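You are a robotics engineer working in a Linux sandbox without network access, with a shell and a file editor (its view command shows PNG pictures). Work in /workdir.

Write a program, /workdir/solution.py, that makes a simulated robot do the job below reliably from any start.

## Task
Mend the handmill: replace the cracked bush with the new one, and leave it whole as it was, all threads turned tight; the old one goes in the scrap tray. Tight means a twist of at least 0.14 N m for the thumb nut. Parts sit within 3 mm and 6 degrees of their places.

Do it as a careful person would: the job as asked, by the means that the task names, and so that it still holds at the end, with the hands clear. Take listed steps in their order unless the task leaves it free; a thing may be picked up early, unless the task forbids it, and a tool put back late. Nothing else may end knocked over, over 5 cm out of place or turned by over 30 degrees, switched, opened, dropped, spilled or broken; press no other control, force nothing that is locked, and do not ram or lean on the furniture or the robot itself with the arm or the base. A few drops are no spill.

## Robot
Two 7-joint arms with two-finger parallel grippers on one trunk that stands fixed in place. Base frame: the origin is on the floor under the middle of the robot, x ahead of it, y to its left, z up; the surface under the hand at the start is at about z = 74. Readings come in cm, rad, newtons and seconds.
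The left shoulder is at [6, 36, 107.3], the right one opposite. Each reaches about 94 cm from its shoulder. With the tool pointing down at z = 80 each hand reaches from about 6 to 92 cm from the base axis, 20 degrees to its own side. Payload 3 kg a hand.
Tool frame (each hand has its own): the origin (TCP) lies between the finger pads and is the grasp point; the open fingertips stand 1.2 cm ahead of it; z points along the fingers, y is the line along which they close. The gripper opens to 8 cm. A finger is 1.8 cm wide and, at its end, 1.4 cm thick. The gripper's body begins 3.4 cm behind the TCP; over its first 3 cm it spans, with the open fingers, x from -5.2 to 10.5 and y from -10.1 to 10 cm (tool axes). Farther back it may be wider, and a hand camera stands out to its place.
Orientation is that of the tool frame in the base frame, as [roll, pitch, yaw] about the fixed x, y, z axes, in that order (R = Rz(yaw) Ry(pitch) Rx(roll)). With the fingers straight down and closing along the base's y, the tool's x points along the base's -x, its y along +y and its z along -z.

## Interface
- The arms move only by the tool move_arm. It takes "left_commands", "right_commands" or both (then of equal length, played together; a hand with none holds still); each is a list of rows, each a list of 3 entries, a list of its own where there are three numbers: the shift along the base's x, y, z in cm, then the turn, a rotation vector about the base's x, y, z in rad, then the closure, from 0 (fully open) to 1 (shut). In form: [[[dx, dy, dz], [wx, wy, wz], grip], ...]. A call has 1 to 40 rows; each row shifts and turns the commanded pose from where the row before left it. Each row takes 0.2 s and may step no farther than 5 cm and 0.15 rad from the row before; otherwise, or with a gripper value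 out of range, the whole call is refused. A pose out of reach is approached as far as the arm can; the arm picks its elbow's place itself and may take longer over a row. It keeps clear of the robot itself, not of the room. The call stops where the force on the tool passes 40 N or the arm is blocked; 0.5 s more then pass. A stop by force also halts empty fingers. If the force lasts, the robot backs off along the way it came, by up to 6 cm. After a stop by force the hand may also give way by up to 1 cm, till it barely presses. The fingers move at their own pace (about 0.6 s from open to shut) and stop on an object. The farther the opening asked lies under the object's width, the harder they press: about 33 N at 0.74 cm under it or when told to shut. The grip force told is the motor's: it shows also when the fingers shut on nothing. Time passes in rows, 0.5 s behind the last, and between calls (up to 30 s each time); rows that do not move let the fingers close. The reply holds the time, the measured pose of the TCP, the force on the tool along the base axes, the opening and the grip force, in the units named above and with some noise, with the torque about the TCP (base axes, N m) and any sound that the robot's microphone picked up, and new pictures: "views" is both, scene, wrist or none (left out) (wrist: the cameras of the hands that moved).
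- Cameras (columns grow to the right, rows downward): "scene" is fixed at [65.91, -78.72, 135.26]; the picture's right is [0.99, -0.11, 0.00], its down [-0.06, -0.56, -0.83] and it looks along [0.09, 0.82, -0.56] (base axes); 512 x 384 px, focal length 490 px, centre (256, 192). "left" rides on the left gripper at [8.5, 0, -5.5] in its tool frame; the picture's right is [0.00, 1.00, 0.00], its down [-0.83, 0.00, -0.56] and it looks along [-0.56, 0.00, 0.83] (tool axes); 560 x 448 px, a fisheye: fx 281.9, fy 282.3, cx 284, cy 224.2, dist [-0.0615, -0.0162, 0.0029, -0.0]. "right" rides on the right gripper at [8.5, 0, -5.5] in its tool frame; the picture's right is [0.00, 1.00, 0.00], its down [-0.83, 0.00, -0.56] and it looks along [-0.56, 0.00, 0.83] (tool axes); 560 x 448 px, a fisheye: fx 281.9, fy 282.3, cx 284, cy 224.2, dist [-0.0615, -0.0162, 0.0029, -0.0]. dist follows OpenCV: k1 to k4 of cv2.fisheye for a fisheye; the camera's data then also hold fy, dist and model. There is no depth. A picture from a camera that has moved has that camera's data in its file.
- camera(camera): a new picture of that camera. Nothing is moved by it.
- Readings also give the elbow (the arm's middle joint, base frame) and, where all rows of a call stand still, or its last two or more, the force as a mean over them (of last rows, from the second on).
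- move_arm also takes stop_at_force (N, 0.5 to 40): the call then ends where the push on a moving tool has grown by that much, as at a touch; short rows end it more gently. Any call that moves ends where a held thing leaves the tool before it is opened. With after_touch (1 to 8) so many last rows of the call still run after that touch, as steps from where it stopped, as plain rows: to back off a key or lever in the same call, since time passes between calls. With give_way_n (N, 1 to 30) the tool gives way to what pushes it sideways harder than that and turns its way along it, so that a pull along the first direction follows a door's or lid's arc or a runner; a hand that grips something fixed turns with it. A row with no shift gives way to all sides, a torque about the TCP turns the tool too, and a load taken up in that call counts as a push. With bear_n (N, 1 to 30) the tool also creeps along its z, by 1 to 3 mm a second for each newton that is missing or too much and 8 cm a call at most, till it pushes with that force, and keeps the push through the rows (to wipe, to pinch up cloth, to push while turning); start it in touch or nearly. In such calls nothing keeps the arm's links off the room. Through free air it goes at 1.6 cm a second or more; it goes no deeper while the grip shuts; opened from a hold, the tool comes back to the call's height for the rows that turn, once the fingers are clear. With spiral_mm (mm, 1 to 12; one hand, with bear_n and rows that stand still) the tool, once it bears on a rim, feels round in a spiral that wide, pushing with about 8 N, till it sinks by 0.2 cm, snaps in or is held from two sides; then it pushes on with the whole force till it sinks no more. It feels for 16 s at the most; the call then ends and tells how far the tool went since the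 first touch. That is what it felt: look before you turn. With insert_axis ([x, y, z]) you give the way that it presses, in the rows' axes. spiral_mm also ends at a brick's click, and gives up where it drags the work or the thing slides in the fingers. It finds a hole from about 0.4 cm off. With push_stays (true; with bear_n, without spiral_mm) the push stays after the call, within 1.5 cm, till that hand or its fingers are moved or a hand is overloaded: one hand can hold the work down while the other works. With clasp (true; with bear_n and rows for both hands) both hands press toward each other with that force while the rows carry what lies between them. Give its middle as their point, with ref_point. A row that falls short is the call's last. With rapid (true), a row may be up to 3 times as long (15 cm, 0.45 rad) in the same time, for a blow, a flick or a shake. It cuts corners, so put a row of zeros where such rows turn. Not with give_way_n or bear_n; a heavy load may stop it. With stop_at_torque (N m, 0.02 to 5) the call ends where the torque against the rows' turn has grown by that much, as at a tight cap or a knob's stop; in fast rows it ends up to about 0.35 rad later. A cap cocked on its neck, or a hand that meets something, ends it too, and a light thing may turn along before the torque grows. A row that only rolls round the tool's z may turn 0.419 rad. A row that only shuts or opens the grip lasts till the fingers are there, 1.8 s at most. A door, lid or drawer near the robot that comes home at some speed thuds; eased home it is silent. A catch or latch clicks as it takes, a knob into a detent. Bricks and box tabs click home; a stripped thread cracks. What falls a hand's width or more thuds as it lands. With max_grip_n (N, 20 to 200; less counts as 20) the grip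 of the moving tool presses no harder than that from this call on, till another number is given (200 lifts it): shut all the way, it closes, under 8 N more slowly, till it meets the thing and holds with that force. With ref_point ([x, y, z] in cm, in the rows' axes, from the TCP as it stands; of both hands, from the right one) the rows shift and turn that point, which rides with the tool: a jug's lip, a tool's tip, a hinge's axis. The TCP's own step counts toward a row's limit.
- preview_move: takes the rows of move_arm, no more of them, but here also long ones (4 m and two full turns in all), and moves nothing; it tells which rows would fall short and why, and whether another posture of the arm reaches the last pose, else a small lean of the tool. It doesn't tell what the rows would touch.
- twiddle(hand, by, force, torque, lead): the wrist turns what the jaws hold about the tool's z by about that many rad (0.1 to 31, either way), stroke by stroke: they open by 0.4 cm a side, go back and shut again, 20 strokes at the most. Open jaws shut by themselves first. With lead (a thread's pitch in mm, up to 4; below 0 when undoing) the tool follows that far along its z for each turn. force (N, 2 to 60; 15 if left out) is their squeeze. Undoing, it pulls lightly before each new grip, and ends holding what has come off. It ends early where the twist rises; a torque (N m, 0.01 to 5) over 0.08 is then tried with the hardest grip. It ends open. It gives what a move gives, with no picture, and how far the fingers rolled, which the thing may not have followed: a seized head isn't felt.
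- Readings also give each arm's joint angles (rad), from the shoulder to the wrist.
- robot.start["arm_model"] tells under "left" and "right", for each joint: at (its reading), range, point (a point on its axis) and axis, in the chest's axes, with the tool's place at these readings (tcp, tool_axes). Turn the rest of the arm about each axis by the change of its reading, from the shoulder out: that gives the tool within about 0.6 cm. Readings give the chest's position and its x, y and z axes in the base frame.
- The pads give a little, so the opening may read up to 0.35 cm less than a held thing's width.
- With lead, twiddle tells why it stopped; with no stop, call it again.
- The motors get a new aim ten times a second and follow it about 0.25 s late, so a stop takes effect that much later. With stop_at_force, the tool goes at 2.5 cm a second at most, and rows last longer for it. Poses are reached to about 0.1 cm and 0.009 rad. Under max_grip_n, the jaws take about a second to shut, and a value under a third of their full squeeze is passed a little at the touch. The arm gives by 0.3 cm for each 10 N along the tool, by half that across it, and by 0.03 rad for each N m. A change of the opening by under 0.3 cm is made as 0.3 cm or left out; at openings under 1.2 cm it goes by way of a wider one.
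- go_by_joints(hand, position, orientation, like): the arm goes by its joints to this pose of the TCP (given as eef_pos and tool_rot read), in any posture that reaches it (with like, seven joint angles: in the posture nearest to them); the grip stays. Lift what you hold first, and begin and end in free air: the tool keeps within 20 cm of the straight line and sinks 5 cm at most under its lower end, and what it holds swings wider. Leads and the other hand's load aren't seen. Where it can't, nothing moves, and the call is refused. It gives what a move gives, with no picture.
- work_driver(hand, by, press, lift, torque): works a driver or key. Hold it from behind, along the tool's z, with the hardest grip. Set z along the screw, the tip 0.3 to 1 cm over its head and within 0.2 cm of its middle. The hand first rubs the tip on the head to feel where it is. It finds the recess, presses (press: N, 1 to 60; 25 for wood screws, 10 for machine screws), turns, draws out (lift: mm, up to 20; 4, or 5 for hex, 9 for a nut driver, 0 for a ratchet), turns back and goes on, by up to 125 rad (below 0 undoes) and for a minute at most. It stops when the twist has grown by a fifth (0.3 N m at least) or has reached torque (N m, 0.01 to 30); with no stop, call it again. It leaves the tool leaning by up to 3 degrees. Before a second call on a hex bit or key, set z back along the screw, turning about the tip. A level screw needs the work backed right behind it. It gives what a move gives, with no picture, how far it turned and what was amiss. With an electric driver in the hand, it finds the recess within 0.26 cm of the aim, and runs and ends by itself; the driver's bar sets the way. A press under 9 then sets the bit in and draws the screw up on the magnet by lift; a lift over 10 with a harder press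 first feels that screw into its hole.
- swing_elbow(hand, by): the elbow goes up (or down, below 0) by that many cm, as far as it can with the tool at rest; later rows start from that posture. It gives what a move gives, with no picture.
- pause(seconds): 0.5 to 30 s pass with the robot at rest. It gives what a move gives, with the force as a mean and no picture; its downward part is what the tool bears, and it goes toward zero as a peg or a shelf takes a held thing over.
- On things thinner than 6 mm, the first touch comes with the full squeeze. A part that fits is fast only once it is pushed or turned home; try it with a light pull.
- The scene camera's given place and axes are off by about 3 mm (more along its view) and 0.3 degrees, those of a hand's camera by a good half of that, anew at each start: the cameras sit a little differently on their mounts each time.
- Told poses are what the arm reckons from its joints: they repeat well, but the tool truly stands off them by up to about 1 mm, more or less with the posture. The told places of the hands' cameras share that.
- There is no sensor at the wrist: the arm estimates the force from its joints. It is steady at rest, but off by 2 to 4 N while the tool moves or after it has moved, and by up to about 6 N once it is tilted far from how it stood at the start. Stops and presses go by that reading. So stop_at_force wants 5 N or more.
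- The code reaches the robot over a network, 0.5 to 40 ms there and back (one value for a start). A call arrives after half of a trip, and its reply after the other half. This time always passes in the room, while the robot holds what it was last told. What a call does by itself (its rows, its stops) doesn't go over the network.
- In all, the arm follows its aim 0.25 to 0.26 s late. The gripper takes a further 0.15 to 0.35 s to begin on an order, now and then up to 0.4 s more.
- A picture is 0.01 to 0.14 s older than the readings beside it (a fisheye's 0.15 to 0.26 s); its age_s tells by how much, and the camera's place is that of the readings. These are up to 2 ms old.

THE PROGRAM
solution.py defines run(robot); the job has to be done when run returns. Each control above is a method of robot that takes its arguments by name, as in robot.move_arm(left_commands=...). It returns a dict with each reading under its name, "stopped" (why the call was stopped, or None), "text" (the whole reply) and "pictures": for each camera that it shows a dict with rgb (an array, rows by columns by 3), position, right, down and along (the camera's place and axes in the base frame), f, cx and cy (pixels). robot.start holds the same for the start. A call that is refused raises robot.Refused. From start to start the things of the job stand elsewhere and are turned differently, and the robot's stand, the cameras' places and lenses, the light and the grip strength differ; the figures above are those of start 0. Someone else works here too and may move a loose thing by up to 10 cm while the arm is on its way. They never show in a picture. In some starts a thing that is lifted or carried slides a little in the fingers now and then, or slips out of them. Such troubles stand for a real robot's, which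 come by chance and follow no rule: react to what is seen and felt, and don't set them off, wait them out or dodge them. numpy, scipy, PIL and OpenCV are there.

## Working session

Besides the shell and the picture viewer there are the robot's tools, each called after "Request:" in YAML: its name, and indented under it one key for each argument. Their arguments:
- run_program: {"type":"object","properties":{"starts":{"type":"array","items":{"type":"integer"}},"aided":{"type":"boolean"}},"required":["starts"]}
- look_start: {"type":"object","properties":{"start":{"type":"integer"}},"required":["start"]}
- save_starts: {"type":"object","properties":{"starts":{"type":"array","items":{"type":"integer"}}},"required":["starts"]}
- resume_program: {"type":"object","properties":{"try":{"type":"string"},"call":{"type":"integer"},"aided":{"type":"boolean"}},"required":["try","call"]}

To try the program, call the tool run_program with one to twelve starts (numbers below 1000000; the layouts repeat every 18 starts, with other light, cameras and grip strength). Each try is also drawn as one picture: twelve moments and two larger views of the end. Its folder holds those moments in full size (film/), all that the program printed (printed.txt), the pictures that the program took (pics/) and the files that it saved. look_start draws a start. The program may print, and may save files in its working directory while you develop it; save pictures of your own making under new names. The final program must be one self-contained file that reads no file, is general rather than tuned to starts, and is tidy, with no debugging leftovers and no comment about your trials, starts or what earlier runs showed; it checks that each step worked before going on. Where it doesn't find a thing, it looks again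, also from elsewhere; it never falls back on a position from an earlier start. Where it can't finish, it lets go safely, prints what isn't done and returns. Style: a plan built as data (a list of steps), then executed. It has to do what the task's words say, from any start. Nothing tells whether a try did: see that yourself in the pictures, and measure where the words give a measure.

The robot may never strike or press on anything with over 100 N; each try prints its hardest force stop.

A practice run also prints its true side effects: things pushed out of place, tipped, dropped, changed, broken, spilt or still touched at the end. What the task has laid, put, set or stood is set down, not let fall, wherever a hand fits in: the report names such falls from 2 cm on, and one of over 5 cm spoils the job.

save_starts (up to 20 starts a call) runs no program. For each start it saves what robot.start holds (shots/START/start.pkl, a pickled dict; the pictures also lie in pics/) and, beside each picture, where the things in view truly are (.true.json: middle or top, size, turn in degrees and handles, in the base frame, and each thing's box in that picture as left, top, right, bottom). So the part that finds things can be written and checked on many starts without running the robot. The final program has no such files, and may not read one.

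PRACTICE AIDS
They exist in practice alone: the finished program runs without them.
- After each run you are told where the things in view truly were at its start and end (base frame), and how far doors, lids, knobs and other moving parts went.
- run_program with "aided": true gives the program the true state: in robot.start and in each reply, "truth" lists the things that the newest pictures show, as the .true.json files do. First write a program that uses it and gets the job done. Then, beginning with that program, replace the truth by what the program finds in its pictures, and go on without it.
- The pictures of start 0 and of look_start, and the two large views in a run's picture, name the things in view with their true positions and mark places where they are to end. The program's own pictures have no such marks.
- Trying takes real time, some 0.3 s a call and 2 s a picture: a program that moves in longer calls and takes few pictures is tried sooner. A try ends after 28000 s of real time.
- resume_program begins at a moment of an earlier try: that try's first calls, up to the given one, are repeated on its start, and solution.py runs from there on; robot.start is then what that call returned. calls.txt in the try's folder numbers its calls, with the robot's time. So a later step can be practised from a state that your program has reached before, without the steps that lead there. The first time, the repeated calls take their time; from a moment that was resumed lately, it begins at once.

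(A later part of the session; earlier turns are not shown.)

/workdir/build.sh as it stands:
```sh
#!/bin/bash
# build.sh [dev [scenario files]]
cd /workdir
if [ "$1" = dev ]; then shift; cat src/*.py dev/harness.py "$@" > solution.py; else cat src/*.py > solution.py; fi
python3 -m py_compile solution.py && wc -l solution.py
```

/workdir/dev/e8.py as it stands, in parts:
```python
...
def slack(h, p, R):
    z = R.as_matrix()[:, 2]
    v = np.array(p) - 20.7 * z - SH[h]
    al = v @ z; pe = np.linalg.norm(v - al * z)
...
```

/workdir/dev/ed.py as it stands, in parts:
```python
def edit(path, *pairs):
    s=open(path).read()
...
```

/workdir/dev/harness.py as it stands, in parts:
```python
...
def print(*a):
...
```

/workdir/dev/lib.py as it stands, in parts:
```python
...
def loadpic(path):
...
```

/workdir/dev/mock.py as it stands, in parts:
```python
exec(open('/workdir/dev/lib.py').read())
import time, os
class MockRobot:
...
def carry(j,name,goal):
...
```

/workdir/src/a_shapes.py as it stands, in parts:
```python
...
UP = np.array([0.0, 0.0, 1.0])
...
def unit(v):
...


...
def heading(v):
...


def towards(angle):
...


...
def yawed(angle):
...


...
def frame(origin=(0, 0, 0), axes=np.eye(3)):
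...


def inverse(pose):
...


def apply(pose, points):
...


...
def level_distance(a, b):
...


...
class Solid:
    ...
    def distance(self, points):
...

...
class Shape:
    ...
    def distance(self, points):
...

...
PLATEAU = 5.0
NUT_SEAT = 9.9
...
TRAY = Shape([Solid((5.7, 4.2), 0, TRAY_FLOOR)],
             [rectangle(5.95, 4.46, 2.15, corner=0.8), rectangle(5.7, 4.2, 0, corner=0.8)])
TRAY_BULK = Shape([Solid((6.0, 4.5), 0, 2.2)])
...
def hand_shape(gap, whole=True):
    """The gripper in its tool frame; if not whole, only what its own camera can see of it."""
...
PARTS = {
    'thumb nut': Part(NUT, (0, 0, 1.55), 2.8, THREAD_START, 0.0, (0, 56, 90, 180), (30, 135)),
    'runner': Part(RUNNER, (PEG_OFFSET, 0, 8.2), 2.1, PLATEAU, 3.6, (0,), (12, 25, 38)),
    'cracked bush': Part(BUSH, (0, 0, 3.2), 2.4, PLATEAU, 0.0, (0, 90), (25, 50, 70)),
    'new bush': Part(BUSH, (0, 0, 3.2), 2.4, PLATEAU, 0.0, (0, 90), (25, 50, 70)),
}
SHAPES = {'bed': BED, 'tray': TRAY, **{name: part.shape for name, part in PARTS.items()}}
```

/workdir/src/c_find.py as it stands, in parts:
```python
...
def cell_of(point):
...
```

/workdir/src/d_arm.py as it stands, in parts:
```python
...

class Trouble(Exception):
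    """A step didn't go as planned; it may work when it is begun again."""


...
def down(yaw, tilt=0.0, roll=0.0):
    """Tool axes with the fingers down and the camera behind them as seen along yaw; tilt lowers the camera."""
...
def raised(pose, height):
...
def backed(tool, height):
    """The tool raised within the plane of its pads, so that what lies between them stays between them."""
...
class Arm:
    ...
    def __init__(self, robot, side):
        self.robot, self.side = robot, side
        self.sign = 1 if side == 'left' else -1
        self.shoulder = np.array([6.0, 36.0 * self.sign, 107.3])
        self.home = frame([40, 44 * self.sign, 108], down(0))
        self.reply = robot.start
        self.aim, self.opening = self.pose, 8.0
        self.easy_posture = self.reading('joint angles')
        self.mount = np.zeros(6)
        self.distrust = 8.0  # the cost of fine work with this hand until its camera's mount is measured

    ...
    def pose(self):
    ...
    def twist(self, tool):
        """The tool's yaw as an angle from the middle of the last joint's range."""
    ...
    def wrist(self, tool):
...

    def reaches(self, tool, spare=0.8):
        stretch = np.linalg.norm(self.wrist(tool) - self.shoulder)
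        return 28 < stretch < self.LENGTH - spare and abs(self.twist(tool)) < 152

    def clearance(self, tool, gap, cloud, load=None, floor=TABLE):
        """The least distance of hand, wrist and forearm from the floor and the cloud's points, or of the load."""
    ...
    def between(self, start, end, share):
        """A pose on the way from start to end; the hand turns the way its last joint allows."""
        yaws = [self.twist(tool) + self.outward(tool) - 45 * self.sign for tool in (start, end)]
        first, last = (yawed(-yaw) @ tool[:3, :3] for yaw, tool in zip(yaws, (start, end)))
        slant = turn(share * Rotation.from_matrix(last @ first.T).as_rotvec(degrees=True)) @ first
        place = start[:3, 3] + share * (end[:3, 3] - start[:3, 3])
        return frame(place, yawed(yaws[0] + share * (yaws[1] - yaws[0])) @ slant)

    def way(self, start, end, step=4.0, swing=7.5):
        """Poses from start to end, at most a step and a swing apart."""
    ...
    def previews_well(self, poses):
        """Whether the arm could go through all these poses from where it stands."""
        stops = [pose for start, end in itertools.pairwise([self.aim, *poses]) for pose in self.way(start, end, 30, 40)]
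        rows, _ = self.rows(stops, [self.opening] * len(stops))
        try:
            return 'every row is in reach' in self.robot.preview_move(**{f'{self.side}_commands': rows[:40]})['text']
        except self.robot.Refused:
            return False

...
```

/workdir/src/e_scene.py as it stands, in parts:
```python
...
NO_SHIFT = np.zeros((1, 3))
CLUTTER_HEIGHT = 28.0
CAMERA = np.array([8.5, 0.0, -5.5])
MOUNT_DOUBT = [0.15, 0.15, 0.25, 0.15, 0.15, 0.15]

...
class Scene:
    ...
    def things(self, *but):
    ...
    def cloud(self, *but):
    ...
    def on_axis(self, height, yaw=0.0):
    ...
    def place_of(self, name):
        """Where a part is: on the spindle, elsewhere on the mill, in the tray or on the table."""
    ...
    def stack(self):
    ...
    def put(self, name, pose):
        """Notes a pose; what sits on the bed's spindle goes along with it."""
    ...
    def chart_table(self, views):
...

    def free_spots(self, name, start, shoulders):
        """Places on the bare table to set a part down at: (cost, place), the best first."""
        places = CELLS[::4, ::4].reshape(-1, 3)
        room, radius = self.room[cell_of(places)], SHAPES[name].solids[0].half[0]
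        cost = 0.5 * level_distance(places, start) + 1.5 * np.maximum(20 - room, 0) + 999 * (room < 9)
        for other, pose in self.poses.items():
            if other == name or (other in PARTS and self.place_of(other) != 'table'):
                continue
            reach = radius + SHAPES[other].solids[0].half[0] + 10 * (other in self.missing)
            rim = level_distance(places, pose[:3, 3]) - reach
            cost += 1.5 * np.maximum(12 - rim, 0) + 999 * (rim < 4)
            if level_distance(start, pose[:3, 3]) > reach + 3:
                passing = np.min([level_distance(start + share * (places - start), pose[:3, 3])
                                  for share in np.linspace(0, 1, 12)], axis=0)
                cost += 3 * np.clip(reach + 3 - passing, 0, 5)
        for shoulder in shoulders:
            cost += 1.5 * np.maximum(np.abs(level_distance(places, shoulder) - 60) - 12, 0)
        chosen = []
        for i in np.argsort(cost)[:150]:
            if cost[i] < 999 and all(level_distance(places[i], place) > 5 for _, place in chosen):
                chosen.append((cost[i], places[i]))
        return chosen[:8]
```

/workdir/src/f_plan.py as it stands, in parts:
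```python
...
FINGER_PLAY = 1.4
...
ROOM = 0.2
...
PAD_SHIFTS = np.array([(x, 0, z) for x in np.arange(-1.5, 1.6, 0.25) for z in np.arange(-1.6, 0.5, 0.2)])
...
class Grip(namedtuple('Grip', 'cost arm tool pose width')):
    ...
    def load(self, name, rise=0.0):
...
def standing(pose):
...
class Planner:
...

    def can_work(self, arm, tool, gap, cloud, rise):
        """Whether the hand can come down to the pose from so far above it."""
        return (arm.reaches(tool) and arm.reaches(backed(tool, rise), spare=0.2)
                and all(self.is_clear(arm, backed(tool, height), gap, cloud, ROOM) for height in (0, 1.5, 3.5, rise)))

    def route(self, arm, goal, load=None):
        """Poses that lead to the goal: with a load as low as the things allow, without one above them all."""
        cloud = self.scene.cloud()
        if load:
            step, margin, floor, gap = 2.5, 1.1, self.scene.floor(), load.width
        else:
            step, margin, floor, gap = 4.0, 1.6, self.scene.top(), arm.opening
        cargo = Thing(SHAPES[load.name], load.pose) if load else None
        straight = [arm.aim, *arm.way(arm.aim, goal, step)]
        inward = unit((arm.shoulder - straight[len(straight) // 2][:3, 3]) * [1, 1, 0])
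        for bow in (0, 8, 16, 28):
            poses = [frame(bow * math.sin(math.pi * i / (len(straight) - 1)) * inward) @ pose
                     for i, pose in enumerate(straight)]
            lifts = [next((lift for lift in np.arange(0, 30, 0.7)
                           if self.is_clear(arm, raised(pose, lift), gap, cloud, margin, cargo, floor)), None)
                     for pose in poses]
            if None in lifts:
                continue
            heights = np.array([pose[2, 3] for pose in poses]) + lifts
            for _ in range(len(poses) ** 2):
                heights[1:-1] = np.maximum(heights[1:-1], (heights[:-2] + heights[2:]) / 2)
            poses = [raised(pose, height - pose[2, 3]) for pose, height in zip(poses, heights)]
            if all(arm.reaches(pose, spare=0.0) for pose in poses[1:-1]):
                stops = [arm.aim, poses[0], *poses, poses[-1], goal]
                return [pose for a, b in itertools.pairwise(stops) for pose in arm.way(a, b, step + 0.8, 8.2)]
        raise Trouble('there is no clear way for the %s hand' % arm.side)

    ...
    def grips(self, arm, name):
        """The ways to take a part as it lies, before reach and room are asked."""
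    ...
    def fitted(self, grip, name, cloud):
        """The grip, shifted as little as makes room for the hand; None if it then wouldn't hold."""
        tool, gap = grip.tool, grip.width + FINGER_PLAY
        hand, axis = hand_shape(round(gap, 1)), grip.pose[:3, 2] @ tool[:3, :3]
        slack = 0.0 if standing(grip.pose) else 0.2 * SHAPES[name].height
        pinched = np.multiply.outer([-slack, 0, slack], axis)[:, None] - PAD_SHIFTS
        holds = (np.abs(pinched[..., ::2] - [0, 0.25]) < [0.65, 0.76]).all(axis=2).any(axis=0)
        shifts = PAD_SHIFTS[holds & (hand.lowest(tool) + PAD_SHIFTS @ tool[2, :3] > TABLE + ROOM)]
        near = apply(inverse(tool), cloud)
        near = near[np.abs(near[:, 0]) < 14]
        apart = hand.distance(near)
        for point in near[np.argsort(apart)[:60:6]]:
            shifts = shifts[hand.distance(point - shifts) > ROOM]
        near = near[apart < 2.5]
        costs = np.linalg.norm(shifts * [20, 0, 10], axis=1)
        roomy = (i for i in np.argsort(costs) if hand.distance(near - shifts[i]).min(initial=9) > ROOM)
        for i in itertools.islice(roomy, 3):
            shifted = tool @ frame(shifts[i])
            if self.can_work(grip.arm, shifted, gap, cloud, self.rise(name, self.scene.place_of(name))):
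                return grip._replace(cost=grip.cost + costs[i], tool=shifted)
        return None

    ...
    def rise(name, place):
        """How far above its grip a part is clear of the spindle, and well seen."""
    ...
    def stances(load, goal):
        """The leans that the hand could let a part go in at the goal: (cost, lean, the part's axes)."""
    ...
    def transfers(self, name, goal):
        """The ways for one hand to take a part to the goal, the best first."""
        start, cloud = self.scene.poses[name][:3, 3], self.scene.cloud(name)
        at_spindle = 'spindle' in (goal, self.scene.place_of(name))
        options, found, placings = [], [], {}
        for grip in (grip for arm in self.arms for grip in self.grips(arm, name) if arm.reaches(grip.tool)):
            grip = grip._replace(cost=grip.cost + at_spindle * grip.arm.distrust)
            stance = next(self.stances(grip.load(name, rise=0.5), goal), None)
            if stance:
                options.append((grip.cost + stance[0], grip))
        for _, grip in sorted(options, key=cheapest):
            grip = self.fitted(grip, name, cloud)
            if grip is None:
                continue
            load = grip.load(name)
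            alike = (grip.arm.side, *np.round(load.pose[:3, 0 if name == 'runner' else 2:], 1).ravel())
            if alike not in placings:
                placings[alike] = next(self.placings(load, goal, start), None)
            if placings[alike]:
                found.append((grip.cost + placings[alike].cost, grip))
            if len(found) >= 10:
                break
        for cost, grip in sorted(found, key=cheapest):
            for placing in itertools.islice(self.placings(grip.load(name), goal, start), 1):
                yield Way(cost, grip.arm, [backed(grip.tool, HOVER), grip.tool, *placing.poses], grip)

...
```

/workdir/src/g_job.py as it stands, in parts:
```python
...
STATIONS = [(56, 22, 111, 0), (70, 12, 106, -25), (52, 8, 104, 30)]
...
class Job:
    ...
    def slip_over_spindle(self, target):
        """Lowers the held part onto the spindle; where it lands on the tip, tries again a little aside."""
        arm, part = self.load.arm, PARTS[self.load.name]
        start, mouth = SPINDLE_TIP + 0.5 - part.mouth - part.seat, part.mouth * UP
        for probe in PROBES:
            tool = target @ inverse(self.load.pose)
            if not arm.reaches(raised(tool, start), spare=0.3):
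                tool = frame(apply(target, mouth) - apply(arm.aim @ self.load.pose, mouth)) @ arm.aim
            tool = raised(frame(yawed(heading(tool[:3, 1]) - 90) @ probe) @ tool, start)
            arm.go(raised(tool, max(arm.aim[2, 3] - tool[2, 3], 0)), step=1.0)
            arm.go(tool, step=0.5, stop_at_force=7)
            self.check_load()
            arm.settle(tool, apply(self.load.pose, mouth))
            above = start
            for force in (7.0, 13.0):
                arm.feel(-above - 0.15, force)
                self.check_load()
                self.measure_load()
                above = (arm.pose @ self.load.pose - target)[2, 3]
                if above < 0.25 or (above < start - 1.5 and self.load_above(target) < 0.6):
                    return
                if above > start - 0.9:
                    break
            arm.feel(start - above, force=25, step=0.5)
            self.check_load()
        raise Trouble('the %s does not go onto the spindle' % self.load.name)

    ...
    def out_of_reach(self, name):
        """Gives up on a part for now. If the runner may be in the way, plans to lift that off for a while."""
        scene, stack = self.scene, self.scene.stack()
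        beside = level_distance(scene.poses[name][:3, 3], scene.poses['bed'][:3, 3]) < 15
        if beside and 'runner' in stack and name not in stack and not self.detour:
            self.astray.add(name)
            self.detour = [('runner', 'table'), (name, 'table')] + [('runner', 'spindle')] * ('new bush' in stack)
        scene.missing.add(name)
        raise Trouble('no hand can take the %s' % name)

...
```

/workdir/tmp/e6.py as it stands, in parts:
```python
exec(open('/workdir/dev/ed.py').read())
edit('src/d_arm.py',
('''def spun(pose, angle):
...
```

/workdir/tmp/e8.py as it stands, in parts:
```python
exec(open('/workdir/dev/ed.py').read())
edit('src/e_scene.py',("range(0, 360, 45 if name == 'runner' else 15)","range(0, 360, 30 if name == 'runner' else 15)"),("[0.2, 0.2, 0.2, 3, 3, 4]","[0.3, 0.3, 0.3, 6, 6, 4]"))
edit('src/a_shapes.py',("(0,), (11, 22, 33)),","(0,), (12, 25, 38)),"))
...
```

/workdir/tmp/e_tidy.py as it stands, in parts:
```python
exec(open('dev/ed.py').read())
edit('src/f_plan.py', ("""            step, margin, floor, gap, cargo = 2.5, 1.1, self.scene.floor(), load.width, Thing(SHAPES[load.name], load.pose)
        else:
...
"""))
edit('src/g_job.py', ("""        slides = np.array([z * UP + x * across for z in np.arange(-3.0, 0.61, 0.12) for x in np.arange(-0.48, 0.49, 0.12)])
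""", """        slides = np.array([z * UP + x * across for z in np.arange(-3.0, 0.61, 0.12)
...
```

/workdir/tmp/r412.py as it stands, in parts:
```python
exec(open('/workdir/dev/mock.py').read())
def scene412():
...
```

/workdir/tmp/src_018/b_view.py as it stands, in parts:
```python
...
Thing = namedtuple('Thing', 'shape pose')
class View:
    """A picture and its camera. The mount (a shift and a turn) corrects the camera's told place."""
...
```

```bash
cd /workdir && grep -c "preview.*stretched" runs/01[6-9]_start*/log.txt runs/02[01]_start*/log.txt | grep -v ":0"; grep -l "fell short" runs/01[6-9]_start*/log.txt runs/02[01]_start*/log.txt; f=$(grep -l "left hand would fall short: row 1, 2, 3, 4, 5 (row 1" runs/0*/log.txt | head -1); echo $f; grep -n -B8 -A3 "left hand would fall short: row 1, 2, 3, 4, 5 (row 1" $f | head -24 | cut -c1-230
```

```text
runs/016_start108/log.txt:5
runs/016_start110/log.txt:1
runs/017_start124/log.txt:2
runs/017_start126/log.txt:5
runs/017_start142/log.txt:3
runs/020_start318/log.txt:1
runs/020_start317/log.txt
runs/014_start49/log.txt
280- 417.9 #182 measure thumb nut q0.84 est [60.04  3.04 75.05] lean 0.0 yaw 32 | err [0.04 0.14 0.05] tilt 0 yaw -30.0 
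281- 418.7 #183      mv r 1  [56.03, 16.88, 81.25] F [-0.4, 1.1, 0.1] Tz 0.2 gap 2.44  
282- 420.2 #184      mv r 5 {'stop_at_force': 7.0} [56.01, 16.87, 78.69] F [-0.8, 1.3, 1.7] Tz 0.18 gap 2.44  
283- 422.6 #185      mv r 8 {'stop_at_force': 7.0} [56.03, 16.88, 77.18] F [-1.7, 1.9, 2.1] Tz 0.15 gap 2.44 stopped in row 8 (right hand): the force on the tool changed by as much as was asked; the commanded  
284- 423.5 #186      mv r 1  [56.03, 16.88, 77.17] F [-1.6, 1.9, 1.8] Tz 0.15 gap 3.82  
285- 425.0 #187      mv r 5  [56.01, 16.84, 83.68] F [0.3, 0.8, 0.9] Tz 0.01 gap 3.82  
286- 425.9 #188      mv r 2 {'views': 'wrist'} [56.01, 16.85, 83.67] F [0.3, 0.8, 0.9] Tz 0.02 gap 3.82  
287- 425.9 #188 measure cracked bush q0.89 est [55.97 16.93 75.8 ] lean 0.0 yaw 53 | err [-0.03  0.13  0.  ] tilt 0 yaw 92.0 
288: 425.9 #189      preview left hand would fall short: row 1, 2, 3, 4, 5 (row 1: the arm would meet the other arm; short by 0.5 cm and 0.0 rad; no clear posture reaches the last pose from
289: 425.9 #190      preview left hand would fall short: row 1, 2, 3, 4, 5 (row 1: the arm would meet the other arm; short by 0.8 cm and 0.0 rad; no clear posture reaches the last pose from
290- 425.9 #191      preview left hand would fall short: row 1, 2, 3, 4, 5, 6, 7, 8 (row 1: the arm would meet the other arm; short by 0.8 cm and 0.017 rad; no clear posture reaches the las
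291- 425.9 #192      preview left hand would fall short: row 1, 2, 3, 4, 5, 6, 7, 8 (row 1: the arm would meet the other arm; short by 0.3 cm and 0.0 rad; no clear posture reaches the last 
292- 425.9 #193      preview left hand would fall short: row 2, 3, 4, 5, 6, 7, 8 (row 2: the arm would meet the other arm; short by 20.0 cm and 0.384 rad; no clear posture reaches the last 
--
326- 456.5 #216      mv r 18  [55.9, 16.98, 83.44] F [-0.6, -0.9, 1.5] Tz 0.29 gap 7.98  
327- 457.4 #217      mv r 2 {'views': 'wrist'} [55.96, 16.94, 83.5] F [0.5, -0.2, 1.0] Tz 0.25 gap 7.98  
328- 457.4 #217 route right to [56.  17.  83.5] yaw -43 slant 0 top 88.4 
329- 461.9 #218      mv r 19  [55.98, 16.98, 83.54] F [-1.0, 2.4, 0.4] Tz 0.17 gap 7.98  
330- 462.9 #219      mv r 2 {'views': 'wrist'} [55.98, 16.97, 83.48] F [-0.5, 1.4, 0.7] Tz 0.21 gap 7.98  
331- 462.9 #219 spots cracked bush [[56.0, 17.0, 76.0], [82.0, 4.0, 76.0], [83.0, 10.0, 76.0], [56.0, 6.0, 76.0], [70.0, -5.0, 76.0], [62.0, 1.0, 76.0]] (1.7s)
332- 462.9 #219 identify cracked bush at [56.  17.  75.5] q0.84 est [55.95 16.84 75.86] lean 0.2 yaw -0 | err [-0.05  0.04  0.06] tilt 0 yaw 92.0 
333- 462.9 #219 looks_like True 
334: 462.9 #220      preview left hand would fall short: row 1, 2, 3, 4, 5 (row 1: the arm would meet the other arm; short by 2.9 cm and 0.017 rad; no clear posture reaches the last pose fr
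335: 462.9 #221      preview left hand would fall short: row 1, 2, 3, 4, 5 (row 1: the arm would meet the other arm; short by 3.0 cm and 0.035 rad; no clear posture reaches the last pose fr
```

```bash
cd /workdir && for r in 016_start108 017_start126 017_start142; do echo == $r; grep -n -B2 -A1 "preview.*stretched" runs/$r/log.txt | head -12 | cut -c1-200; done; grep -B3 -A4 "fell short" runs/020_start317/log.txt | head -12 | cut -c1-200
```

```text
== 016_start108
115- 255.5 #71      mv l 2 {'views': 'wrist'} [77.12, -11.03, 93.43] F [0.8, 0.9, 0.3] Tz 0.0 gap 8.0  
116- 255.5 #71 measure_bed left [-0.04  0.14  0.05 -0.05 -0.    0.04] 3 views  
117: 255.5 #72      preview left hand would fall short: row 1, 2, 3, 4 (row 1: the arm is stretched; short by 0.8 cm and 0.349 rad; another posture of the arm reaches the last pose)
118: 255.5 #73      preview left hand would fall short: row 1, 2, 3, 4, 5 (row 1: the arm is stretched; short by 0.6 cm and 0.244 rad; another posture of the arm reaches the last pose)
119: 255.5 #74      preview left hand would fall short: row 1, 2, 3, 4 (row 1: the arm is stretched; short by 0.8 cm and 0.332 rad; another posture of the arm reaches the last pose)
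120: 255.5 #75      preview left hand would fall short: row 1, 2, 3, 4, 5 (row 1: the arm is stretched; short by 0.6 cm and 0.227 rad; another posture of the arm reaches the last pose)
121: 255.5 #76      preview left hand would fall short: row 1, 2, 3, 4, 5 (row 1: the arm is stretched; short by 0.6 cm and 0.262 rad; another posture of the arm reaches the last pose)
122- 255.5 #77 choose ('left', '[ 78.81 -14.65  82.2 ] yaw -30 slant 36 camdown cost 51') (5.5s)
== 017_start126
117- 251.8 #73      mv l 2 {'views': 'wrist'} [77.07, -11.05, 93.41] F [2.6, -1.6, 0.7] Tz -0.15 gap 8.01  
118- 251.8 #73 measure_bed left [-0.1   0.15 -0.02 -0.1  -0.05  0.04] 3 views  
119: 251.8 #74      preview left hand would fall short: row 1, 2, 3, 4 (row 1: the arm is stretched; short by 0.9 cm and 0.349 rad; another posture of the arm reaches the last pose)
120: 251.8 #75      preview left hand would fall short: row 1, 2, 3, 4, 5 (row 1: the arm is stretched; short by 0.7 cm and 0.244 rad; another posture of the arm reaches the last pose)
121: 251.8 #76      preview left hand would fall short: row 1, 2, 3, 4 (row 1: the arm is stretched; short by 0.8 cm and 0.332 rad; another posture of the arm reaches the last pose)
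122: 251.8 #77      preview left hand would fall short: row 1, 2, 3, 4, 5 (row 1: the arm is stretched; short by 0.6 cm and 0.227 rad; another posture of the arm reaches the last pose)
123: 251.8 #78      preview left hand would fall short: row 1, 2, 3, 4, 5 (row 1: the arm is stretched; short by 0.6 cm and 0.262 rad; another posture of the arm reaches the last pose)
124- 251.8 #79 choose ('left', '[ 78.85 -14.72  82.2 ] yaw -30 slant 36 camdown cost 51') (4.6s)
== 017_start142
232- 447.8 #132 measure cracked bush q0.91  
233- 447.8 #132 >>> put the new bush on the spindle
234: 447.8 #133      preview right hand would fall short: row 6, 7, 8, 9, 10, 11, 12 (row 6: the arm is stretched; short by 0.4 cm and 0.07 rad; another posture of the arm reaches the last 
235: 447.8 #134      preview right hand would fall short: row 7, 8, 9, 10, 11, 12, 13 (row 7: the arm is stretched; short by 2.0 cm and 0.297 rad; another posture of the arm reaches the las
236: 447.8 #135      preview right hand would fall short: row 8, 9, 10, 11, 12, 13 (row 8: the arm is stretched; short by 4.0 cm and 0.646 rad; another posture of the arm reaches the last p
237- 447.8 #136 choose ('right', '[ 91.58 -25.65  77.2 ] yaw 0 slant 28 camdown cost 39') 
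 359.2 #111 put_down thumb nut table [61.32 16.54 75.77] lean 100
 359.2 #111 route left to [61.13 16.6  78.87] yaw -19 slant 52 top 78.9 q [ 2.59 -1.4  -2.03] 
 363.5 #112      mv l 21  [61.58, 15.98, 78.82] F [-0.2, -1.6, -2.3] Tz 0.3 gap 2.78  ['left hand out of reach, approached as far as the arm can: row 18 (row 18: joint 1, 2 at its end (1 is at the sho
 363.5 #112 >>>     the left hand was stopped on its way: the arm fell short
 363.5 #112 put_down thumb nut table [61.32 16.54 75.77] lean 100
 363.5 #112 route left to [61.13 16.6  78.87] yaw -19 slant 52 top 78.9 q [ 2.85 -1.72 -1.55] 
 364.7 #113      mv l 6  [61.55, 16.08, 78.84] F [0.3, -0.8, -0.9] Tz 0.27 gap 2.78  ['left hand out of reach, approached as far as the arm can: row 3 (row 3: joint 1 at its end (1 is at the shoulder)
 364.7 #113 >>>     the left hand was stopped on its way: the arm fell short
 364.7 #113 put_down thumb nut table [61.32 16.54 75.77] lean 100
 364.7 #113 route left to [61.13 16.6  78.87] yaw -19 slant 52 top 78.9 q [ 2.86 -1.67 -1.63] 
 365.9 #114      mv l 6  [61.41, 16.27, 78.85] F [-0.6, -1.7, -3.3] Tz 0.2 gap 2.78  ['left hand out of reach, approached as far as the arm can: row 3 (row 3: joint 1, 2 at its end (1 is at the should
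 365.9 #114 >>>     the left hand was stopped on its way: the arm fell short
```

```bash
cd /workdir && for r in 016 017 018; do grep -H ">>>     " runs/${r}_start*/log.txt | sed 's/runs\///; s/\/log.txt://; s/>>> *//' | cut -c1-110; done; grep -H "^    " runs/022_start*/printed.txt runs/026_start*/printed.txt | sed 's/runs\///; s/\/printed.txt://' | uniq
```

```text
016_start108 369.4 #146 the thumb nut is not where it was
016_start109 389.5 #178 the thumb nut is not where it was
016_start111 325.1 #115 the runner is not where it was
016_start111 535.0 #203 the thumb nut slipped out of the fingers
016_start120 324.1 #117 the runner is not where it was
016_start122 337.5 #136 the thumb nut is not where it was
016_start124 176.5 #55 the tray is not where it was
016_start124 193.8 #64 the tray is not where it was
016_start124 211.2 #73 the tray is not where it was
016_start124 228.9 #82 the tray is not where it was
016_start124 246.3 #91 the tray is not where it was
016_start124 263.6 #100 the tray is not where it was
016_start124 281.4 #109 the tray is not where it was
016_start124 298.7 #118 the tray is not where it was
017_start116 218.2 #62 no hand can turn the nut
017_start116 218.2 #62 no hand can turn the nut
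017_start116 218.2 #62 no hand can turn the nut
017_start116 218.2 #62 no hand can turn the nut
017_start116 218.2 #62 no hand can turn the nut
017_start116 218.2 #62 no hand can turn the nut
017_start116 218.2 #62 no hand can turn the nut
017_start116 218.2 #62 no hand can turn the nut
017_start117 186.2 #38 the thumb nut slipped out of the fingers
017_start118 455.6 #163 the thumb nut slipped out of the fingers
017_start118 481.5 #172 no hand can take the thumb nut
017_start118 538.5 #180 no hand can take the thumb nut
017_start118 596.0 #188 no hand can take the thumb nut
017_start118 653.6 #196 no hand can take the thumb nut
017_start118 711.0 #204 no hand can take the thumb nut
017_start118 768.5 #212 no hand can take the thumb nut
017_start118 825.9 #220 no hand can take the thumb nut
017_start133 298.1 #94 the new bush is not where it was
018_start118 284.6 #62 the thumb nut slipped out of the fingers
018_start203 279.1 #95 the new bush is not where it was
018_start207 183.7 #38 the thumb nut slipped out of the fingers
018_start207 331.2 #108 the bed is not where it was
018_start207 394.8 #128 the bed is not where it was
018_start207 477.1 #152 the bed is not where it was
018_start207 558.7 #176 the bed is not where it was
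018_start207 634.1 #199 the bed is not where it was
018_start207 714.5 #223 the bed is not where it was
018_start207 791.7 #246 the bed is not where it was
018_start207 874.2 #270 the bed is not where it was
018_start209 359.5 #139 the thumb nut slipped out of the fingers
022_start402    the new bush is not where it was
022_start403    the thumb nut is not where it was
022_start404    the cracked bush slipped out of the fingers
026_start412    no hand can take the new bush
026_start417    the thumb nut slipped out of the fingers
026_start420    the runner slipped out of the fingers
```

```bash
cd /workdir && rm -rf tmp/src_026 && cp -r src tmp/src_026 && cat > tmp/e_reach.py <<'EOF'
exec(open('dev/ed.py').read())
edit('src/d_arm.py', ("""    def reaches(self, tool, spare=0.8):
        stretch = np.linalg.norm(self.wrist(tool) - self.shoulder)
        return 28 < stretch < self.LENGTH - spare and abs(self.twist(tool)) < 152
""", """    def slack(self, tool):
        \"\"\"How much farther the arm could stretch from this pose.\"\"\"
        return self.LENGTH - np.linalg.norm(self.wrist(tool) - self.shoulder)

    def reaches(self, tool, spare=EASY_SLACK):
        return spare < self.slack(tool) < 44 and abs(self.twist(tool)) < 152

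    def drawn_in(self, tool):
        \"\"\"The pose drawn towards the shoulder if need be, as an elbow that goes through straight is stuck.\"\"\"
        return frame(max(LEAST_SLACK - self.slack(tool), 0.0) * unit(self.shoulder - self.wrist(tool))) @ tool
"""), ("""        return frame(place, yawed(yaws[0] + share * (yaws[1] - yaws[0])) @ slant)
""", """        return self.drawn_in(frame(place, yawed(yaws[0] + share * (yaws[1] - yaws[0])) @ slant))
"""), ("""class Trouble(Exception):""", """EASY_SLACK, TIGHT_SLACK, LEAST_SLACK = 0.8, 0.3, 0.2


class Trouble(Exception):"""),
("for pose in self.way(start, end, 30, 40)]", "for pose in self.way(start, end, 15, 20)]"))
edit('src/f_plan.py', ("""    def can_work(self, arm, tool, gap, cloud, rise):
        \"\"\"Whether the hand can come down to the pose from so far above it.\"\"\"
        return (arm.reaches(tool) and arm.reaches(backed(tool, rise), spare=0.2)
""", """    def can_work(self, arm, tool, gap, cloud, rise, spare=EASY_SLACK):
        \"\"\"Whether the hand can come down to the pose from so far above it.\"\"\"
        return (arm.reaches(tool, spare) and arm.reaches(backed(tool, rise), LEAST_SLACK)
"""), ("if all(arm.reaches(pose, spare=0.0) for pose in poses[1:-1]):", "if all(arm.reaches(pose, TIGHT_SLACK) for pose in poses[1:-1]):"),
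("""shifted as little as makes room for the hand; None""", """shifted as little as gives the hand room and reach; None"""),
("""        tool, gap = grip.tool, grip.width + FINGER_PLAY
""", """        arm, tool, gap = grip.arm, grip.tool, grip.width + FINGER_PLAY
"""),
("""        costs = np.linalg.norm(shifts * [20, 0, 10], axis=1)
        roomy = (i for i in np.argsort(costs) if hand.distance(near - shifts[i]).min(initial=9) > ROOM)
""", """        slacks = arm.slack(tool) - shifts @ (unit(arm.wrist(tool) - arm.shoulder) @ tool[:3, :3])
        costs = np.linalg.norm(shifts * [20, 0, 10], axis=1) + 15 * np.maximum(EASY_SLACK - slacks, 0)
        roomy = (i for i in np.argsort(costs)
                 if slacks[i] > TIGHT_SLACK and hand.distance(near - shifts[i]).min(initial=9) > ROOM)
"""),
("if self.can_work(grip.arm, shifted, gap, cloud, self.rise(name, self.scene.place_of(name))):", "if self.can_work(arm, shifted, gap, cloud, self.rise(name, self.scene.place_of(name)), TIGHT_SLACK):"),
("""        slack = 0.0 if standing(grip.pose) else 0.2 * SHAPES[name].height
        pinched = np.multiply.outer([-slack, 0, slack], axis)[:, None] - PAD_SHIFTS
""", """        leeway = 0.0 if standing(grip.pose) else 0.2 * SHAPES[name].height
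        pinched = np.multiply.outer([-leeway, 0, leeway], axis)[:, None] - PAD_SHIFTS
"""),
("""        for grip in (grip for arm in self.arms for grip in self.grips(arm, name) if arm.reaches(grip.tool)):
            grip = grip._replace(cost=grip.cost + at_spindle * grip.arm.distrust)
""", """        for grip in (grip for arm in self.arms for grip in self.grips(arm, name) if arm.reaches(grip.tool, -0.8)):
            strained = not grip.arm.reaches(grip.tool)
            grip = grip._replace(cost=grip.cost + at_spindle * grip.arm.distrust + 60 * strained)
"""))
edit('src/g_job.py', ("if not arm.reaches(raised(tool, start), spare=0.3):", "if not arm.reaches(raised(tool, start), TIGHT_SLACK):"))
EOF
python3 tmp/e_reach.py && ./build.sh && cat > dev/layouts.py <<'EOF'
exec(open('/workdir/dev/mock.py').read())
LAY={400:((75.2,-1.4),27,(74.5,-21.4),(72.9,22.9,-124)),401:((64.3,5.2),54,(80.7,4.9),(78.0,24.3,-78)),402:((71.3,-0.1),43,(74.1,-19.0),(68.9,23.5,-61)),
403:((76.7,-5.9),24,(78.1,-22.3),(90.3,16.1,-58)),404:((67.0,-11.9),60,(80.3,-18.6),(72.2,6.5,-114)),405:((75.6,-11.3),39,(82.9,-28.3),(80.4,16.6,-85)),
406:((67.8,-0.4),31,(87.4,7.0),(71.8,20.4,-74)),407:((74.6,-5.8),71,(60.1,-25.6),(79.2,15.3,-115)),408:((78.0,-6.5),33,(58.9,-18.6),(87.7,15.3,-74)),
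409:((72.3,-15.6),67,(63.9,-35.0),(81.3,6.8,-103)),410:((75.9,-8.8),74,(85.8,-30.1),(69.3,19.9,-106)),411:((82.9,-12.2),27,(60.0,-13.4),(71.8,14.1,-85)),
412:((76.4,-4.0),76,(91.6,-25.6),(64.8,16.1,-127)),413:((68.4,-20.6),66,(57.4,-36.8),(77.5,7.8,-94)),414:((78.9,-14.7),114,(72.4,-31.6),(89.0,16.6,-59)),
415:((81.0,-11.9),62,(58.2,-12.3),(70.2,7.0,-92)),416:((70.1,-18.6),32,(88.4,-11.3),(67.6,9.1,-83)),417:((80.0,-6.7),113,(79.9,-29.2),(86.1,17.4,-70))}
import copy, io, contextlib
def layout(s):
    j=Job(MockRobot()); sc=j.scene
    for a in j.arms: a.aim=a.home
    bed,yaw,bush,tray=LAY[s]
    sc.poses['bed']=frame([*bed,74]); sc.poses['tray']=frame([*tray[:2],74],yawed(tray[2])); sc.runner_yaw=yaw
    for n,h in (('cracked bush',PLATEAU),('runner',PLATEAU),('thumb nut',NUT_SEAT)): sc.put(n,sc.on_axis(h,yaw))
    f='/workdir/tmp/lay%d.pkl'%s
    if not os.path.exists(f):
        d=glob.glob('/workdir/runs/02[26]_start%d/pics'%s)[0]; vs=[]
        for side,sg in (('left',1),('right',-1)):
            p=sorted(q for q in glob.glob(d+'/*_%s.png'%side) if '000_' not in q)[0]
            x,y,z,_=STATIONS[0]; vs.append(View(loadpic(p),None,Thing(hand_shape(8.0,False),frame([x,y*sg,z],down(0)))))
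        sc.chart_table(vs); pickle.dump((sc.room,sc.fence),open(f,'wb'))
    sc.room,sc.fence=pickle.load(open(f,'rb')); sc.put('new bush',frame([*bush,74]))
    min(j.arms,key=lambda a:level_distance(a.shoulder,sc.poses['bed'][:3,3])).distrust=0.0
    return j
def quiet(j,n,g):
    with contextlib.redirect_stdout(io.StringIO()) as o:
        try: r=carry(j,n,g)
        except (Trouble,StopIteration) as e: r=False; print('TROUBLE',repr(e))
    return r,o.getvalue()
EOF
cat > tmp/r412c.py <<'EOF'
exec(open('/workdir/dev/layouts.py').read())
for b in ([91.6,-25.6],[93.3,-20.3],[94,-20.3],[94.5,-20.3],[95,-20.3]):
    j=layout(412)
    for n,g in [('thumb nut','table'),('runner','table'),('cracked bush','tray')]: quiet(j,n,g)
    j.scene.put('new bush',frame([*b,74])); print(b); carry(j,'new bush','spindle')
EOF
python3 tmp/r412c.py
```

```text
1804 solution.py
[91.6, -25.6]
   new bush->spindle right [ 91.6 -25.6  77.2] yaw 165 slant 28 | end [76.4 -4. ] lean 0  yaw -66 slant 28 rows 22 35 top 91  t 1.1+1.2
[93.3, -20.3]
   new bush->spindle right [ 92.58 -20.49  77.92] yaw -165 slant 32 | end [76.4 -4. ] lean 0  yaw -66 slant 32 rows 25 39 top 91  t 1.4+1.9
[94, -20.3]
   NO GRIP new bush spindle 6.0s
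[94.5, -20.3]
   NO GRIP new bush spindle 4.1s
[95, -20.3]
   NO GRIP new bush spindle 1.0s
```

```bash
cd /workdir && cat > tmp/r412d.py <<'EOF'
exec(open('/workdir/dev/layouts.py').read())
j=layout(412)
for n,g in [('thumb nut','table'),('runner','table'),('cracked bush','tray')]: print(quiet(j,n,g)[1],end='')
sc,pl,arm=j.scene,j.planner,j.arms[1]
sc.put('new bush',frame([94,-20.3,74])); cloud=sc.cloud('new bush')
R=[g for g in pl.grips(arm,'new bush') if arm.reaches(g.tool,-0.8)]
print(len(R))
for g in sorted(R,key=lambda g:-arm.slack(g.tool)+0.01*g.cost)[:14]:
    t=g.tool@frame([0,0,-0.4])
    print(tl(g.tool),'%.0f'%g.cost,'slack %.2f'%arm.slack(g.tool),'clear %.1f fence %.1f'%(arm.clearance(t,3.8,cloud),arm.clearance(raised(t,2),3.8,sc.fence+2*UP)), 'stance',[s[:2] for s in pl.stances(g.load('new bush',rise=0.5),'table')][:2],'fitted',pl.fitted(g,'new bush',cloud) is not None)
EOF
python3 tmp/r412d.py
```

```text
   thumb nut->table right [76.4  -4.   85.65] yaw 46 slant 0 | end [ 58. -17.] lean 0  yaw 20 slant 0 rows 19 14 top 89  t 1.0+0.3
   runner->table right [77.42  0.08 87.2 ] yaw -14 slant 4cd | end [ 72. -31.] lean 0  yaw 4 slant 4cd rows 14 17 top 96  t 0.6+0.5
   cracked bush->tray right [76.4 -4.  82.2] yaw 31 slant 0 | end [64.8 16.1] lean 0  yaw 42 slant 0 rows 10 14 top 90  t 0.5+0.1
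202
[ 94.  -20.3  77.2] yaw -165 slant 48 54 slack 0.07 clear -4.7 fence 4.0 stance [(0, 0), (15, 8)] fitted False
[ 94.  -20.3  77.2] yaw -180 slant 48 53 slack 0.06 clear -4.3 fence 4.0 stance [(0, 0), (15, 8)] fitted False
[ 94.  -20.3  77.2] yaw -180 slant 52 57 slack 0.06 clear -4.9 fence 4.0 stance [(0, 0), (15, 8)] fitted False
[ 94.  -20.3  77.2] yaw -165 slant 44 50 slack -0.03 clear -3.9 fence 4.0 stance [(0, 0), (15, 8)] fitted False
[ 94.  -20.3  77.2] yaw -165 slant 52 58 slack 0.03 clear -4.5 fence 4.0 stance [(0, 0), (15, 8)] fitted False
[ 94.  -20.3  77.2] yaw -180 slant 44 49 slack -0.07 clear -3.1 fence 4.0 stance [(0, 0), (15, 8)] fitted False
[ 94.  -20.3  77.2] yaw 15 slant 48cd 67 slack 0.07 clear -4.7 fence 0.3 stance [(15, 8), (40, 16)] fitted False
[ 94.  -20.3  77.2] yaw 165 slant 56 61 slack -0.00 clear -3.2 fence 3.5 stance [(0, 0), (15, 8)] fitted False
[ 94.  -20.3  77.2] yaw 0 slant 48cd 68 slack 0.06 clear -4.3 fence 0.3 stance [(15, 8), (40, 16)] fitted False
[ 94.  -20.3  77.2] yaw 15 slant 44cd 62 slack -0.03 clear -3.9 fence 1.1 stance [(15, 8), (40, 16)] fitted False
[ 94.  -20.3  77.2] yaw -180 slant 56 61 slack -0.05 clear -5.7 fence 3.5 stance [(0, 0), (15, 8)] fitted False
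[ 94.  -20.3  77.2] yaw 165 slant 52 57 slack -0.10 clear -2.5 fence 4.0 stance [(0, 0), (15, 8)] fitted False
[ 94.  -20.3  77.2] yaw 0 slant 52cd 73 slack 0.06 clear -4.9 fence -0.5 stance [(40, 16), (400, 40)] fitted False
[ 94.  -20.3  77.2] yaw 0 slant 44cd 62 slack -0.07 clear -3.1 fence 1.1 stance [(15, 8), (40, 16)] fitted False
```

```bash
cd /workdir && cat > tmp/e_lane.py <<'EOF'
exec(open('dev/ed.py').read())
edit('src/d_arm.py', ("""EASY_SLACK, TIGHT_SLACK, LEAST_SLACK = 0.8, 0.3, 0.2
""", """SHOULDERS = {'left': np.array([6.0, 36.0, 107.3]), 'right': np.array([6.0, -36.0, 107.3])}
EASY_SLACK, TIGHT_SLACK, LEAST_SLACK = 0.8, 0.3, 0.2
"""), ("""        self.shoulder = np.array([6.0, 36.0 * self.sign, 107.3])
""", """        self.shoulder = SHOULDERS[side]
"""))
edit('src/e_scene.py', ("""    def free_spots(self, name, start, shoulders):
""", """    def hindrance(self, name, places):
        \"\"\"How far a runner at these places would stand in the way to a part; a far reach lays the arm low.\"\"\"
        part = self.poses[name][:3, 3]
        shoulder = SHOULDERS['left' if part[1] > 0 else 'right']
        lane = np.linspace(0, np.clip(2 * (level_distance(shoulder, part) - 68), 0, 40), 12)
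        apart = [level_distance(places, part + back * towards(heading(shoulder - part))) for back in lane]
        return np.maximum(LANE - np.min(apart, axis=0), 0)

    def free_spots(self, name, start, shoulders):
"""), ("""            cost += 1.5 * np.maximum(12 - rim, 0) + 999 * (rim < 4)
""", """            cost += 1.5 * np.maximum(12 - rim, 0) + 999 * (rim < 4)
            if name == 'runner' and other in PARTS:
                cost += 3 * self.hindrance(other, places)
"""), ("""CLUTTER_HEIGHT = 28.0
""", """CLUTTER_HEIGHT = 28.0
LANE = 18.0
"""))
edit('src/f_plan.py', ("""        costs = np.linalg.norm(shifts * [20, 0, 10], axis=1) + 15 * np.maximum(EASY_SLACK - slacks, 0)
""", """        costs = np.linalg.norm(shifts * [20, 0, 10], axis=1) + 15 * np.maximum(EASY_SLACK - slacks, 0)
        costs *= 1 if arm.reaches(tool) else 4
"""))
edit('src/g_job.py', ("""        \"\"\"Gives up on a part for now. If the runner may be in the way, plans to lift that off for a while.\"\"\"
""", """        \"\"\"Gives up on a part for now. If the runner may be in the way, plans to take that elsewhere.\"\"\"
"""), ("""        if beside and 'runner' in stack and name not in stack and not self.detour:
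            self.astray.add(name)
            self.detour = [('runner', 'table'), (name, 'table')] + [('runner', 'spindle')] * ('new bush' in stack)
        scene.missing.add(name)
""", """        if name != 'runner' and name not in stack and not self.detour:
            if 'runner' in stack and beside:
                self.astray.add(name)
                self.detour = [('runner', 'table'), (name, 'table')] + [('runner', 'spindle')] * ('new bush' in stack)
            elif 'runner' not in stack and scene.hindrance(name, scene.poses['runner'][:3, 3]) > 2:
                self.astray.add('runner')
                self.detour = [('runner', 'table')]
        scene.missing.add(name)
"""))
EOF
python3 tmp/e_lane.py && ./build.sh && python3 tmp/r412c.py && cat > tmp/sweep.py <<'EOF'
exec(open('/workdir/dev/layouts.py').read())
what=sys.argv[1]
SEQ=[('thumb nut','table'),('runner','table'),('cracked bush','tray'),('new bush','spindle'),('runner','spindle'),('thumb nut','spindle')]
k=SEQ.index((what,'spindle'))
for s in map(int,sys.argv[2:]):
    j0=layout(s); txt=''
    for n,g in SEQ[:k]:
        r,o=quiet(j0,n,g); txt+=o
        if not r: print(s,'BASE FAIL',n,g,o)
    P=j0.scene.poses; print(s,'bush',LAY[s][2],'nut',P['thumb nut'][:2,3],'runner',P['runner'][:2,3],flush=True)
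    for rad,a in [(0,0)]+[(r,a+(22 if r==6 else 0)) for r in (6,10) for a in range(0,360,45)]:
        j=copy.deepcopy(j0); sc=j.scene; p=frame(rad*towards(a))@P[what]; c=p[:3,3]; R=SHAPES[what].solids[0].half[0]
        if sc.room[cell_of(c)]<R+1 or any(sh.distance(apply(inverse(at),[c+UP]))[0]<R+0.5 for sh,at in [Thing(TRAY_BULK if t.shape is TRAY else t.shape,t.pose) for t in sc.things(what)]): continue
        sc.put(what,p); r,o=quiet(j,what,'spindle'); note=''
        if not r and what!='runner' and 'runner' not in sc.stack() and sc.hindrance(what,sc.poses['runner'][:3,3])>2:
            isat=j.is_at; once=[1]
            j.is_at=lambda n,g: (once.pop() and False) if once else isat(n,g)
            quiet(j,'runner','table'); note='repark %s'%sc.poses['runner'][:2,3]; r,o=quiet(j,what,'spindle')
        if not r or note or o.count('->')>1:
            print('    ',c[:2],'OK' if r else 'FAIL','d %.1f'%min(level_distance(c,sh) for sh in SHOULDERS.values()),'bed %.1f room %.1f'%(level_distance(c,P['bed'][:3,3]),sc.room[cell_of(c)]),note,o.count('->'),flush=True)
EOF
(python3 tmp/sweep.py 'new bush' 400 401 402 403 404 405 406 407 408 > tmp/sw1.txt 2>&1 &) ; python3 tmp/sweep.py 'new bush' 409 410 411 412 413 414 415 416 417 > tmp/sw2.txt 2>&1; sleep 20; cat tmp/sw1.txt tmp/sw2.txt
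```

```text
1821 solution.py
[91.6, -25.6]
   new bush->spindle right [ 91.6 -25.6  77.2] yaw 165 slant 28 | end [76.4 -4. ] lean 0  yaw -66 slant 28 rows 22 35 top 91  t 0.6+0.7
[93.3, -20.3]
   new bush->spindle right [ 93.05 -20.37  77.51] yaw -165 slant 40 | end [76.4 -4. ] lean 0  yaw -66 slant 40 rows 27 39 top 91  t 0.6+1.3
[94, -20.3]
   new bush->spindle right [ 93.29 -20.49  77.6 ] yaw -165 slant 44 | end [76.4 -4. ] lean 0  yaw -66 slant 44 rows 26 39 top 91  t 0.6+1.2
[94.5, -20.3]
   new bush->spindle right [ 93.62 -20.54  77.68] yaw -165 slant 48 | end [76.4 -4. ] lean 0  yaw -66 slant 48 rows 26 39 top 91  t 0.7+1.7
[95, -20.3]
   NO GRIP new bush spindle 0.9s
400 bush (74.5, -21.4) nut [ 58. -17.] runner [56.  7.]
401 bush (80.7, 4.9) nut [62. 35.] runner [ 62. -15.]
402 bush (74.1, -19.0) nut [ 58. -19.] runner [48. 13.]
403 bush (78.1, -22.3) nut [ 62. -23.] runner [60. 13.]
404 bush (80.3, -18.6) nut [ 74. -33.] runner [ 62. -47.]
405 bush (82.9, -28.3) nut [ 64. -31.] runner [60.  9.]
     [ 88.42 -30.64] FAIL d 82.6 bed 23.2 room 2.5  0
406 bush (87.4, 7.0) nut [ 68. -23.] runner [ 82. -35.]
     [92.96  9.25] FAIL d 91.0 bed 26.9 room 9.5  0
     [89.65  1.44] FAIL d 90.5 bed 21.9 room 13.0  0
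     [92.92  4.66] FAIL d 92.4 bed 25.6 room 9.5  0
     [97.4  7. ] FAIL d 95.9 bed 30.5 room 5.0  0
     [94.47 14.07] FAIL d 91.1 bed 30.3 room 8.0  0
     [94.47 -0.07] FAIL d 95.5 bed 26.7 room 8.4  0
407 bush (60.1, -25.6) nut [60. 11.] runner [ 78. -33.]
408 bush (58.9, -18.6) nut [60.  7.] runner [ 78. -33.]
409 bush (63.9, -35.0) nut [60.  3.] runner [ 76. -49.]
410 bush (85.8, -30.1) nut [ 66. -29.] runner [56.  1.]
411 bush (60.0, -13.4) nut [ 68. -29.] runner [ 78. -45.]
412 bush (91.6, -25.6) nut [ 58. -17.] runner [ 76. -47.]
     [ 97.16 -23.35] FAIL d 92.0 bed 28.4 room 7.8  0
     [ 97.12 -27.94] FAIL d 91.5 bed 31.7 room 11.1  0
     [101.6 -25.6] FAIL d 96.2 bed 33.2 room 6.8  0
     [ 98.67 -18.53] FAIL d 94.3 bed 26.6 room 4.3  0
     [ 98.67 -32.67] FAIL d 92.7 bed 36.3 room 14.4 repark [ 76. -53.] 0
413 bush (57.4, -36.8) nut [58. -1.] runner [ 70. -51.]
414 bush (72.4, -31.6) nut [66.  3.] runner [ 60. -15.]
415 bush (58.2, -12.3) nut [ 64. -27.] runner [ 78. -39.]
416 bush (88.4, -11.3) nut [ 72. -41.] runner [ 56. -51.]
     [93.96 -9.05] FAIL d 92.0 bed 25.7 room 6.0  0
     [ 93.92 -13.64] FAIL d 90.7 bed 24.3 room 7.2  0
     [ 98.4 -11.3] FAIL d 95.6 bed 29.2 room 2.5  0
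     [95.47 -4.23] FAIL d 94.9 bed 29.2 room 3.4  0
     [ 95.47 -18.37] FAIL d 91.2 bed 25.4 room 7.2  0
417 bush (79.9, -29.2) nut [ 58. -11.] runner [60. 11.]
```

```bash
cd /workdir && A="400 401 402 403 404 405 406 407 408"; B="409 410 411 412 413 414 415 416 417"; (python3 tmp/sweep.py 'runner' $A > tmp/sw1.txt 2>&1; python3 tmp/sweep.py 'thumb nut' $A > tmp/sw3.txt 2>&1) & python3 tmp/sweep.py 'runner' $B > tmp/sw2.txt 2>&1;  python3 tmp/sweep.py 'thumb nut' $B > tmp/sw4.txt 2>&1; wait; cat tmp/sw1.txt tmp/sw2.txt | grep -B1 "^  \|FAIL\|Error"; echo NUT; cat tmp/sw3.txt tmp/sw4.txt | grep -B1 "^  \|FAIL\|Error"
```

```text
Still running in the background as job /tmp/bash_jobs.1000/366b74f36ef3 (pid 8973).
```

```bash
cd /workdir && cat /tmp/bash_jobs.1000/366b74f36ef3/stdout; wc -l tmp/sw?.txt; cat > tmp/old_park.py <<'EOF'
import glob
src=open('/workdir/dev/layouts.py').read()
mock=open('/workdir/dev/mock.py').read().replace("exec(open('/workdir/dev/lib.py').read())","exec(open('/workdir/dev/lib.py').read().replace('/workdir/src/','/workdir/tmp/src_026/'))")
exec(mock); exec(src.split('\n',1)[1])
for s in LAY:
    j=layout(s)
    for n,g in [('thumb nut','table'),('runner','table')]: quiet(j,n,g)
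    print(s,j.scene.poses['runner'][:2,3],end=' | ')
EOF
python3 tmp/old_park.py
```

```text
NUT
   9 tmp/sw1.txt
   9 tmp/sw2.txt
   9 tmp/sw3.txt
   9 tmp/sw4.txt
  36 total
400 [56.  7.] | 401 [ 62. -15.] | 402 [48. 13.] | 403 [60. 13.] | 404 [ 62. -47.] | 405 [60.  9.] | 406 [ 82. -35.] | 407 [ 78. -33.] | 408 [ 78. -33.] | 409 [ 76. -49.] | 410 [56.  1.] | 411 [ 78. -45.] | 412 [ 72. -31.] | 413 [ 70. -51.] | 414 [ 60. -15.] | 415 [ 78. -39.] | 416 [ 56. -41.] | 417 [60. 11.] | 
```

```bash
cd /workdir && ./build.sh dev
```

```text
1901 solution.py
```

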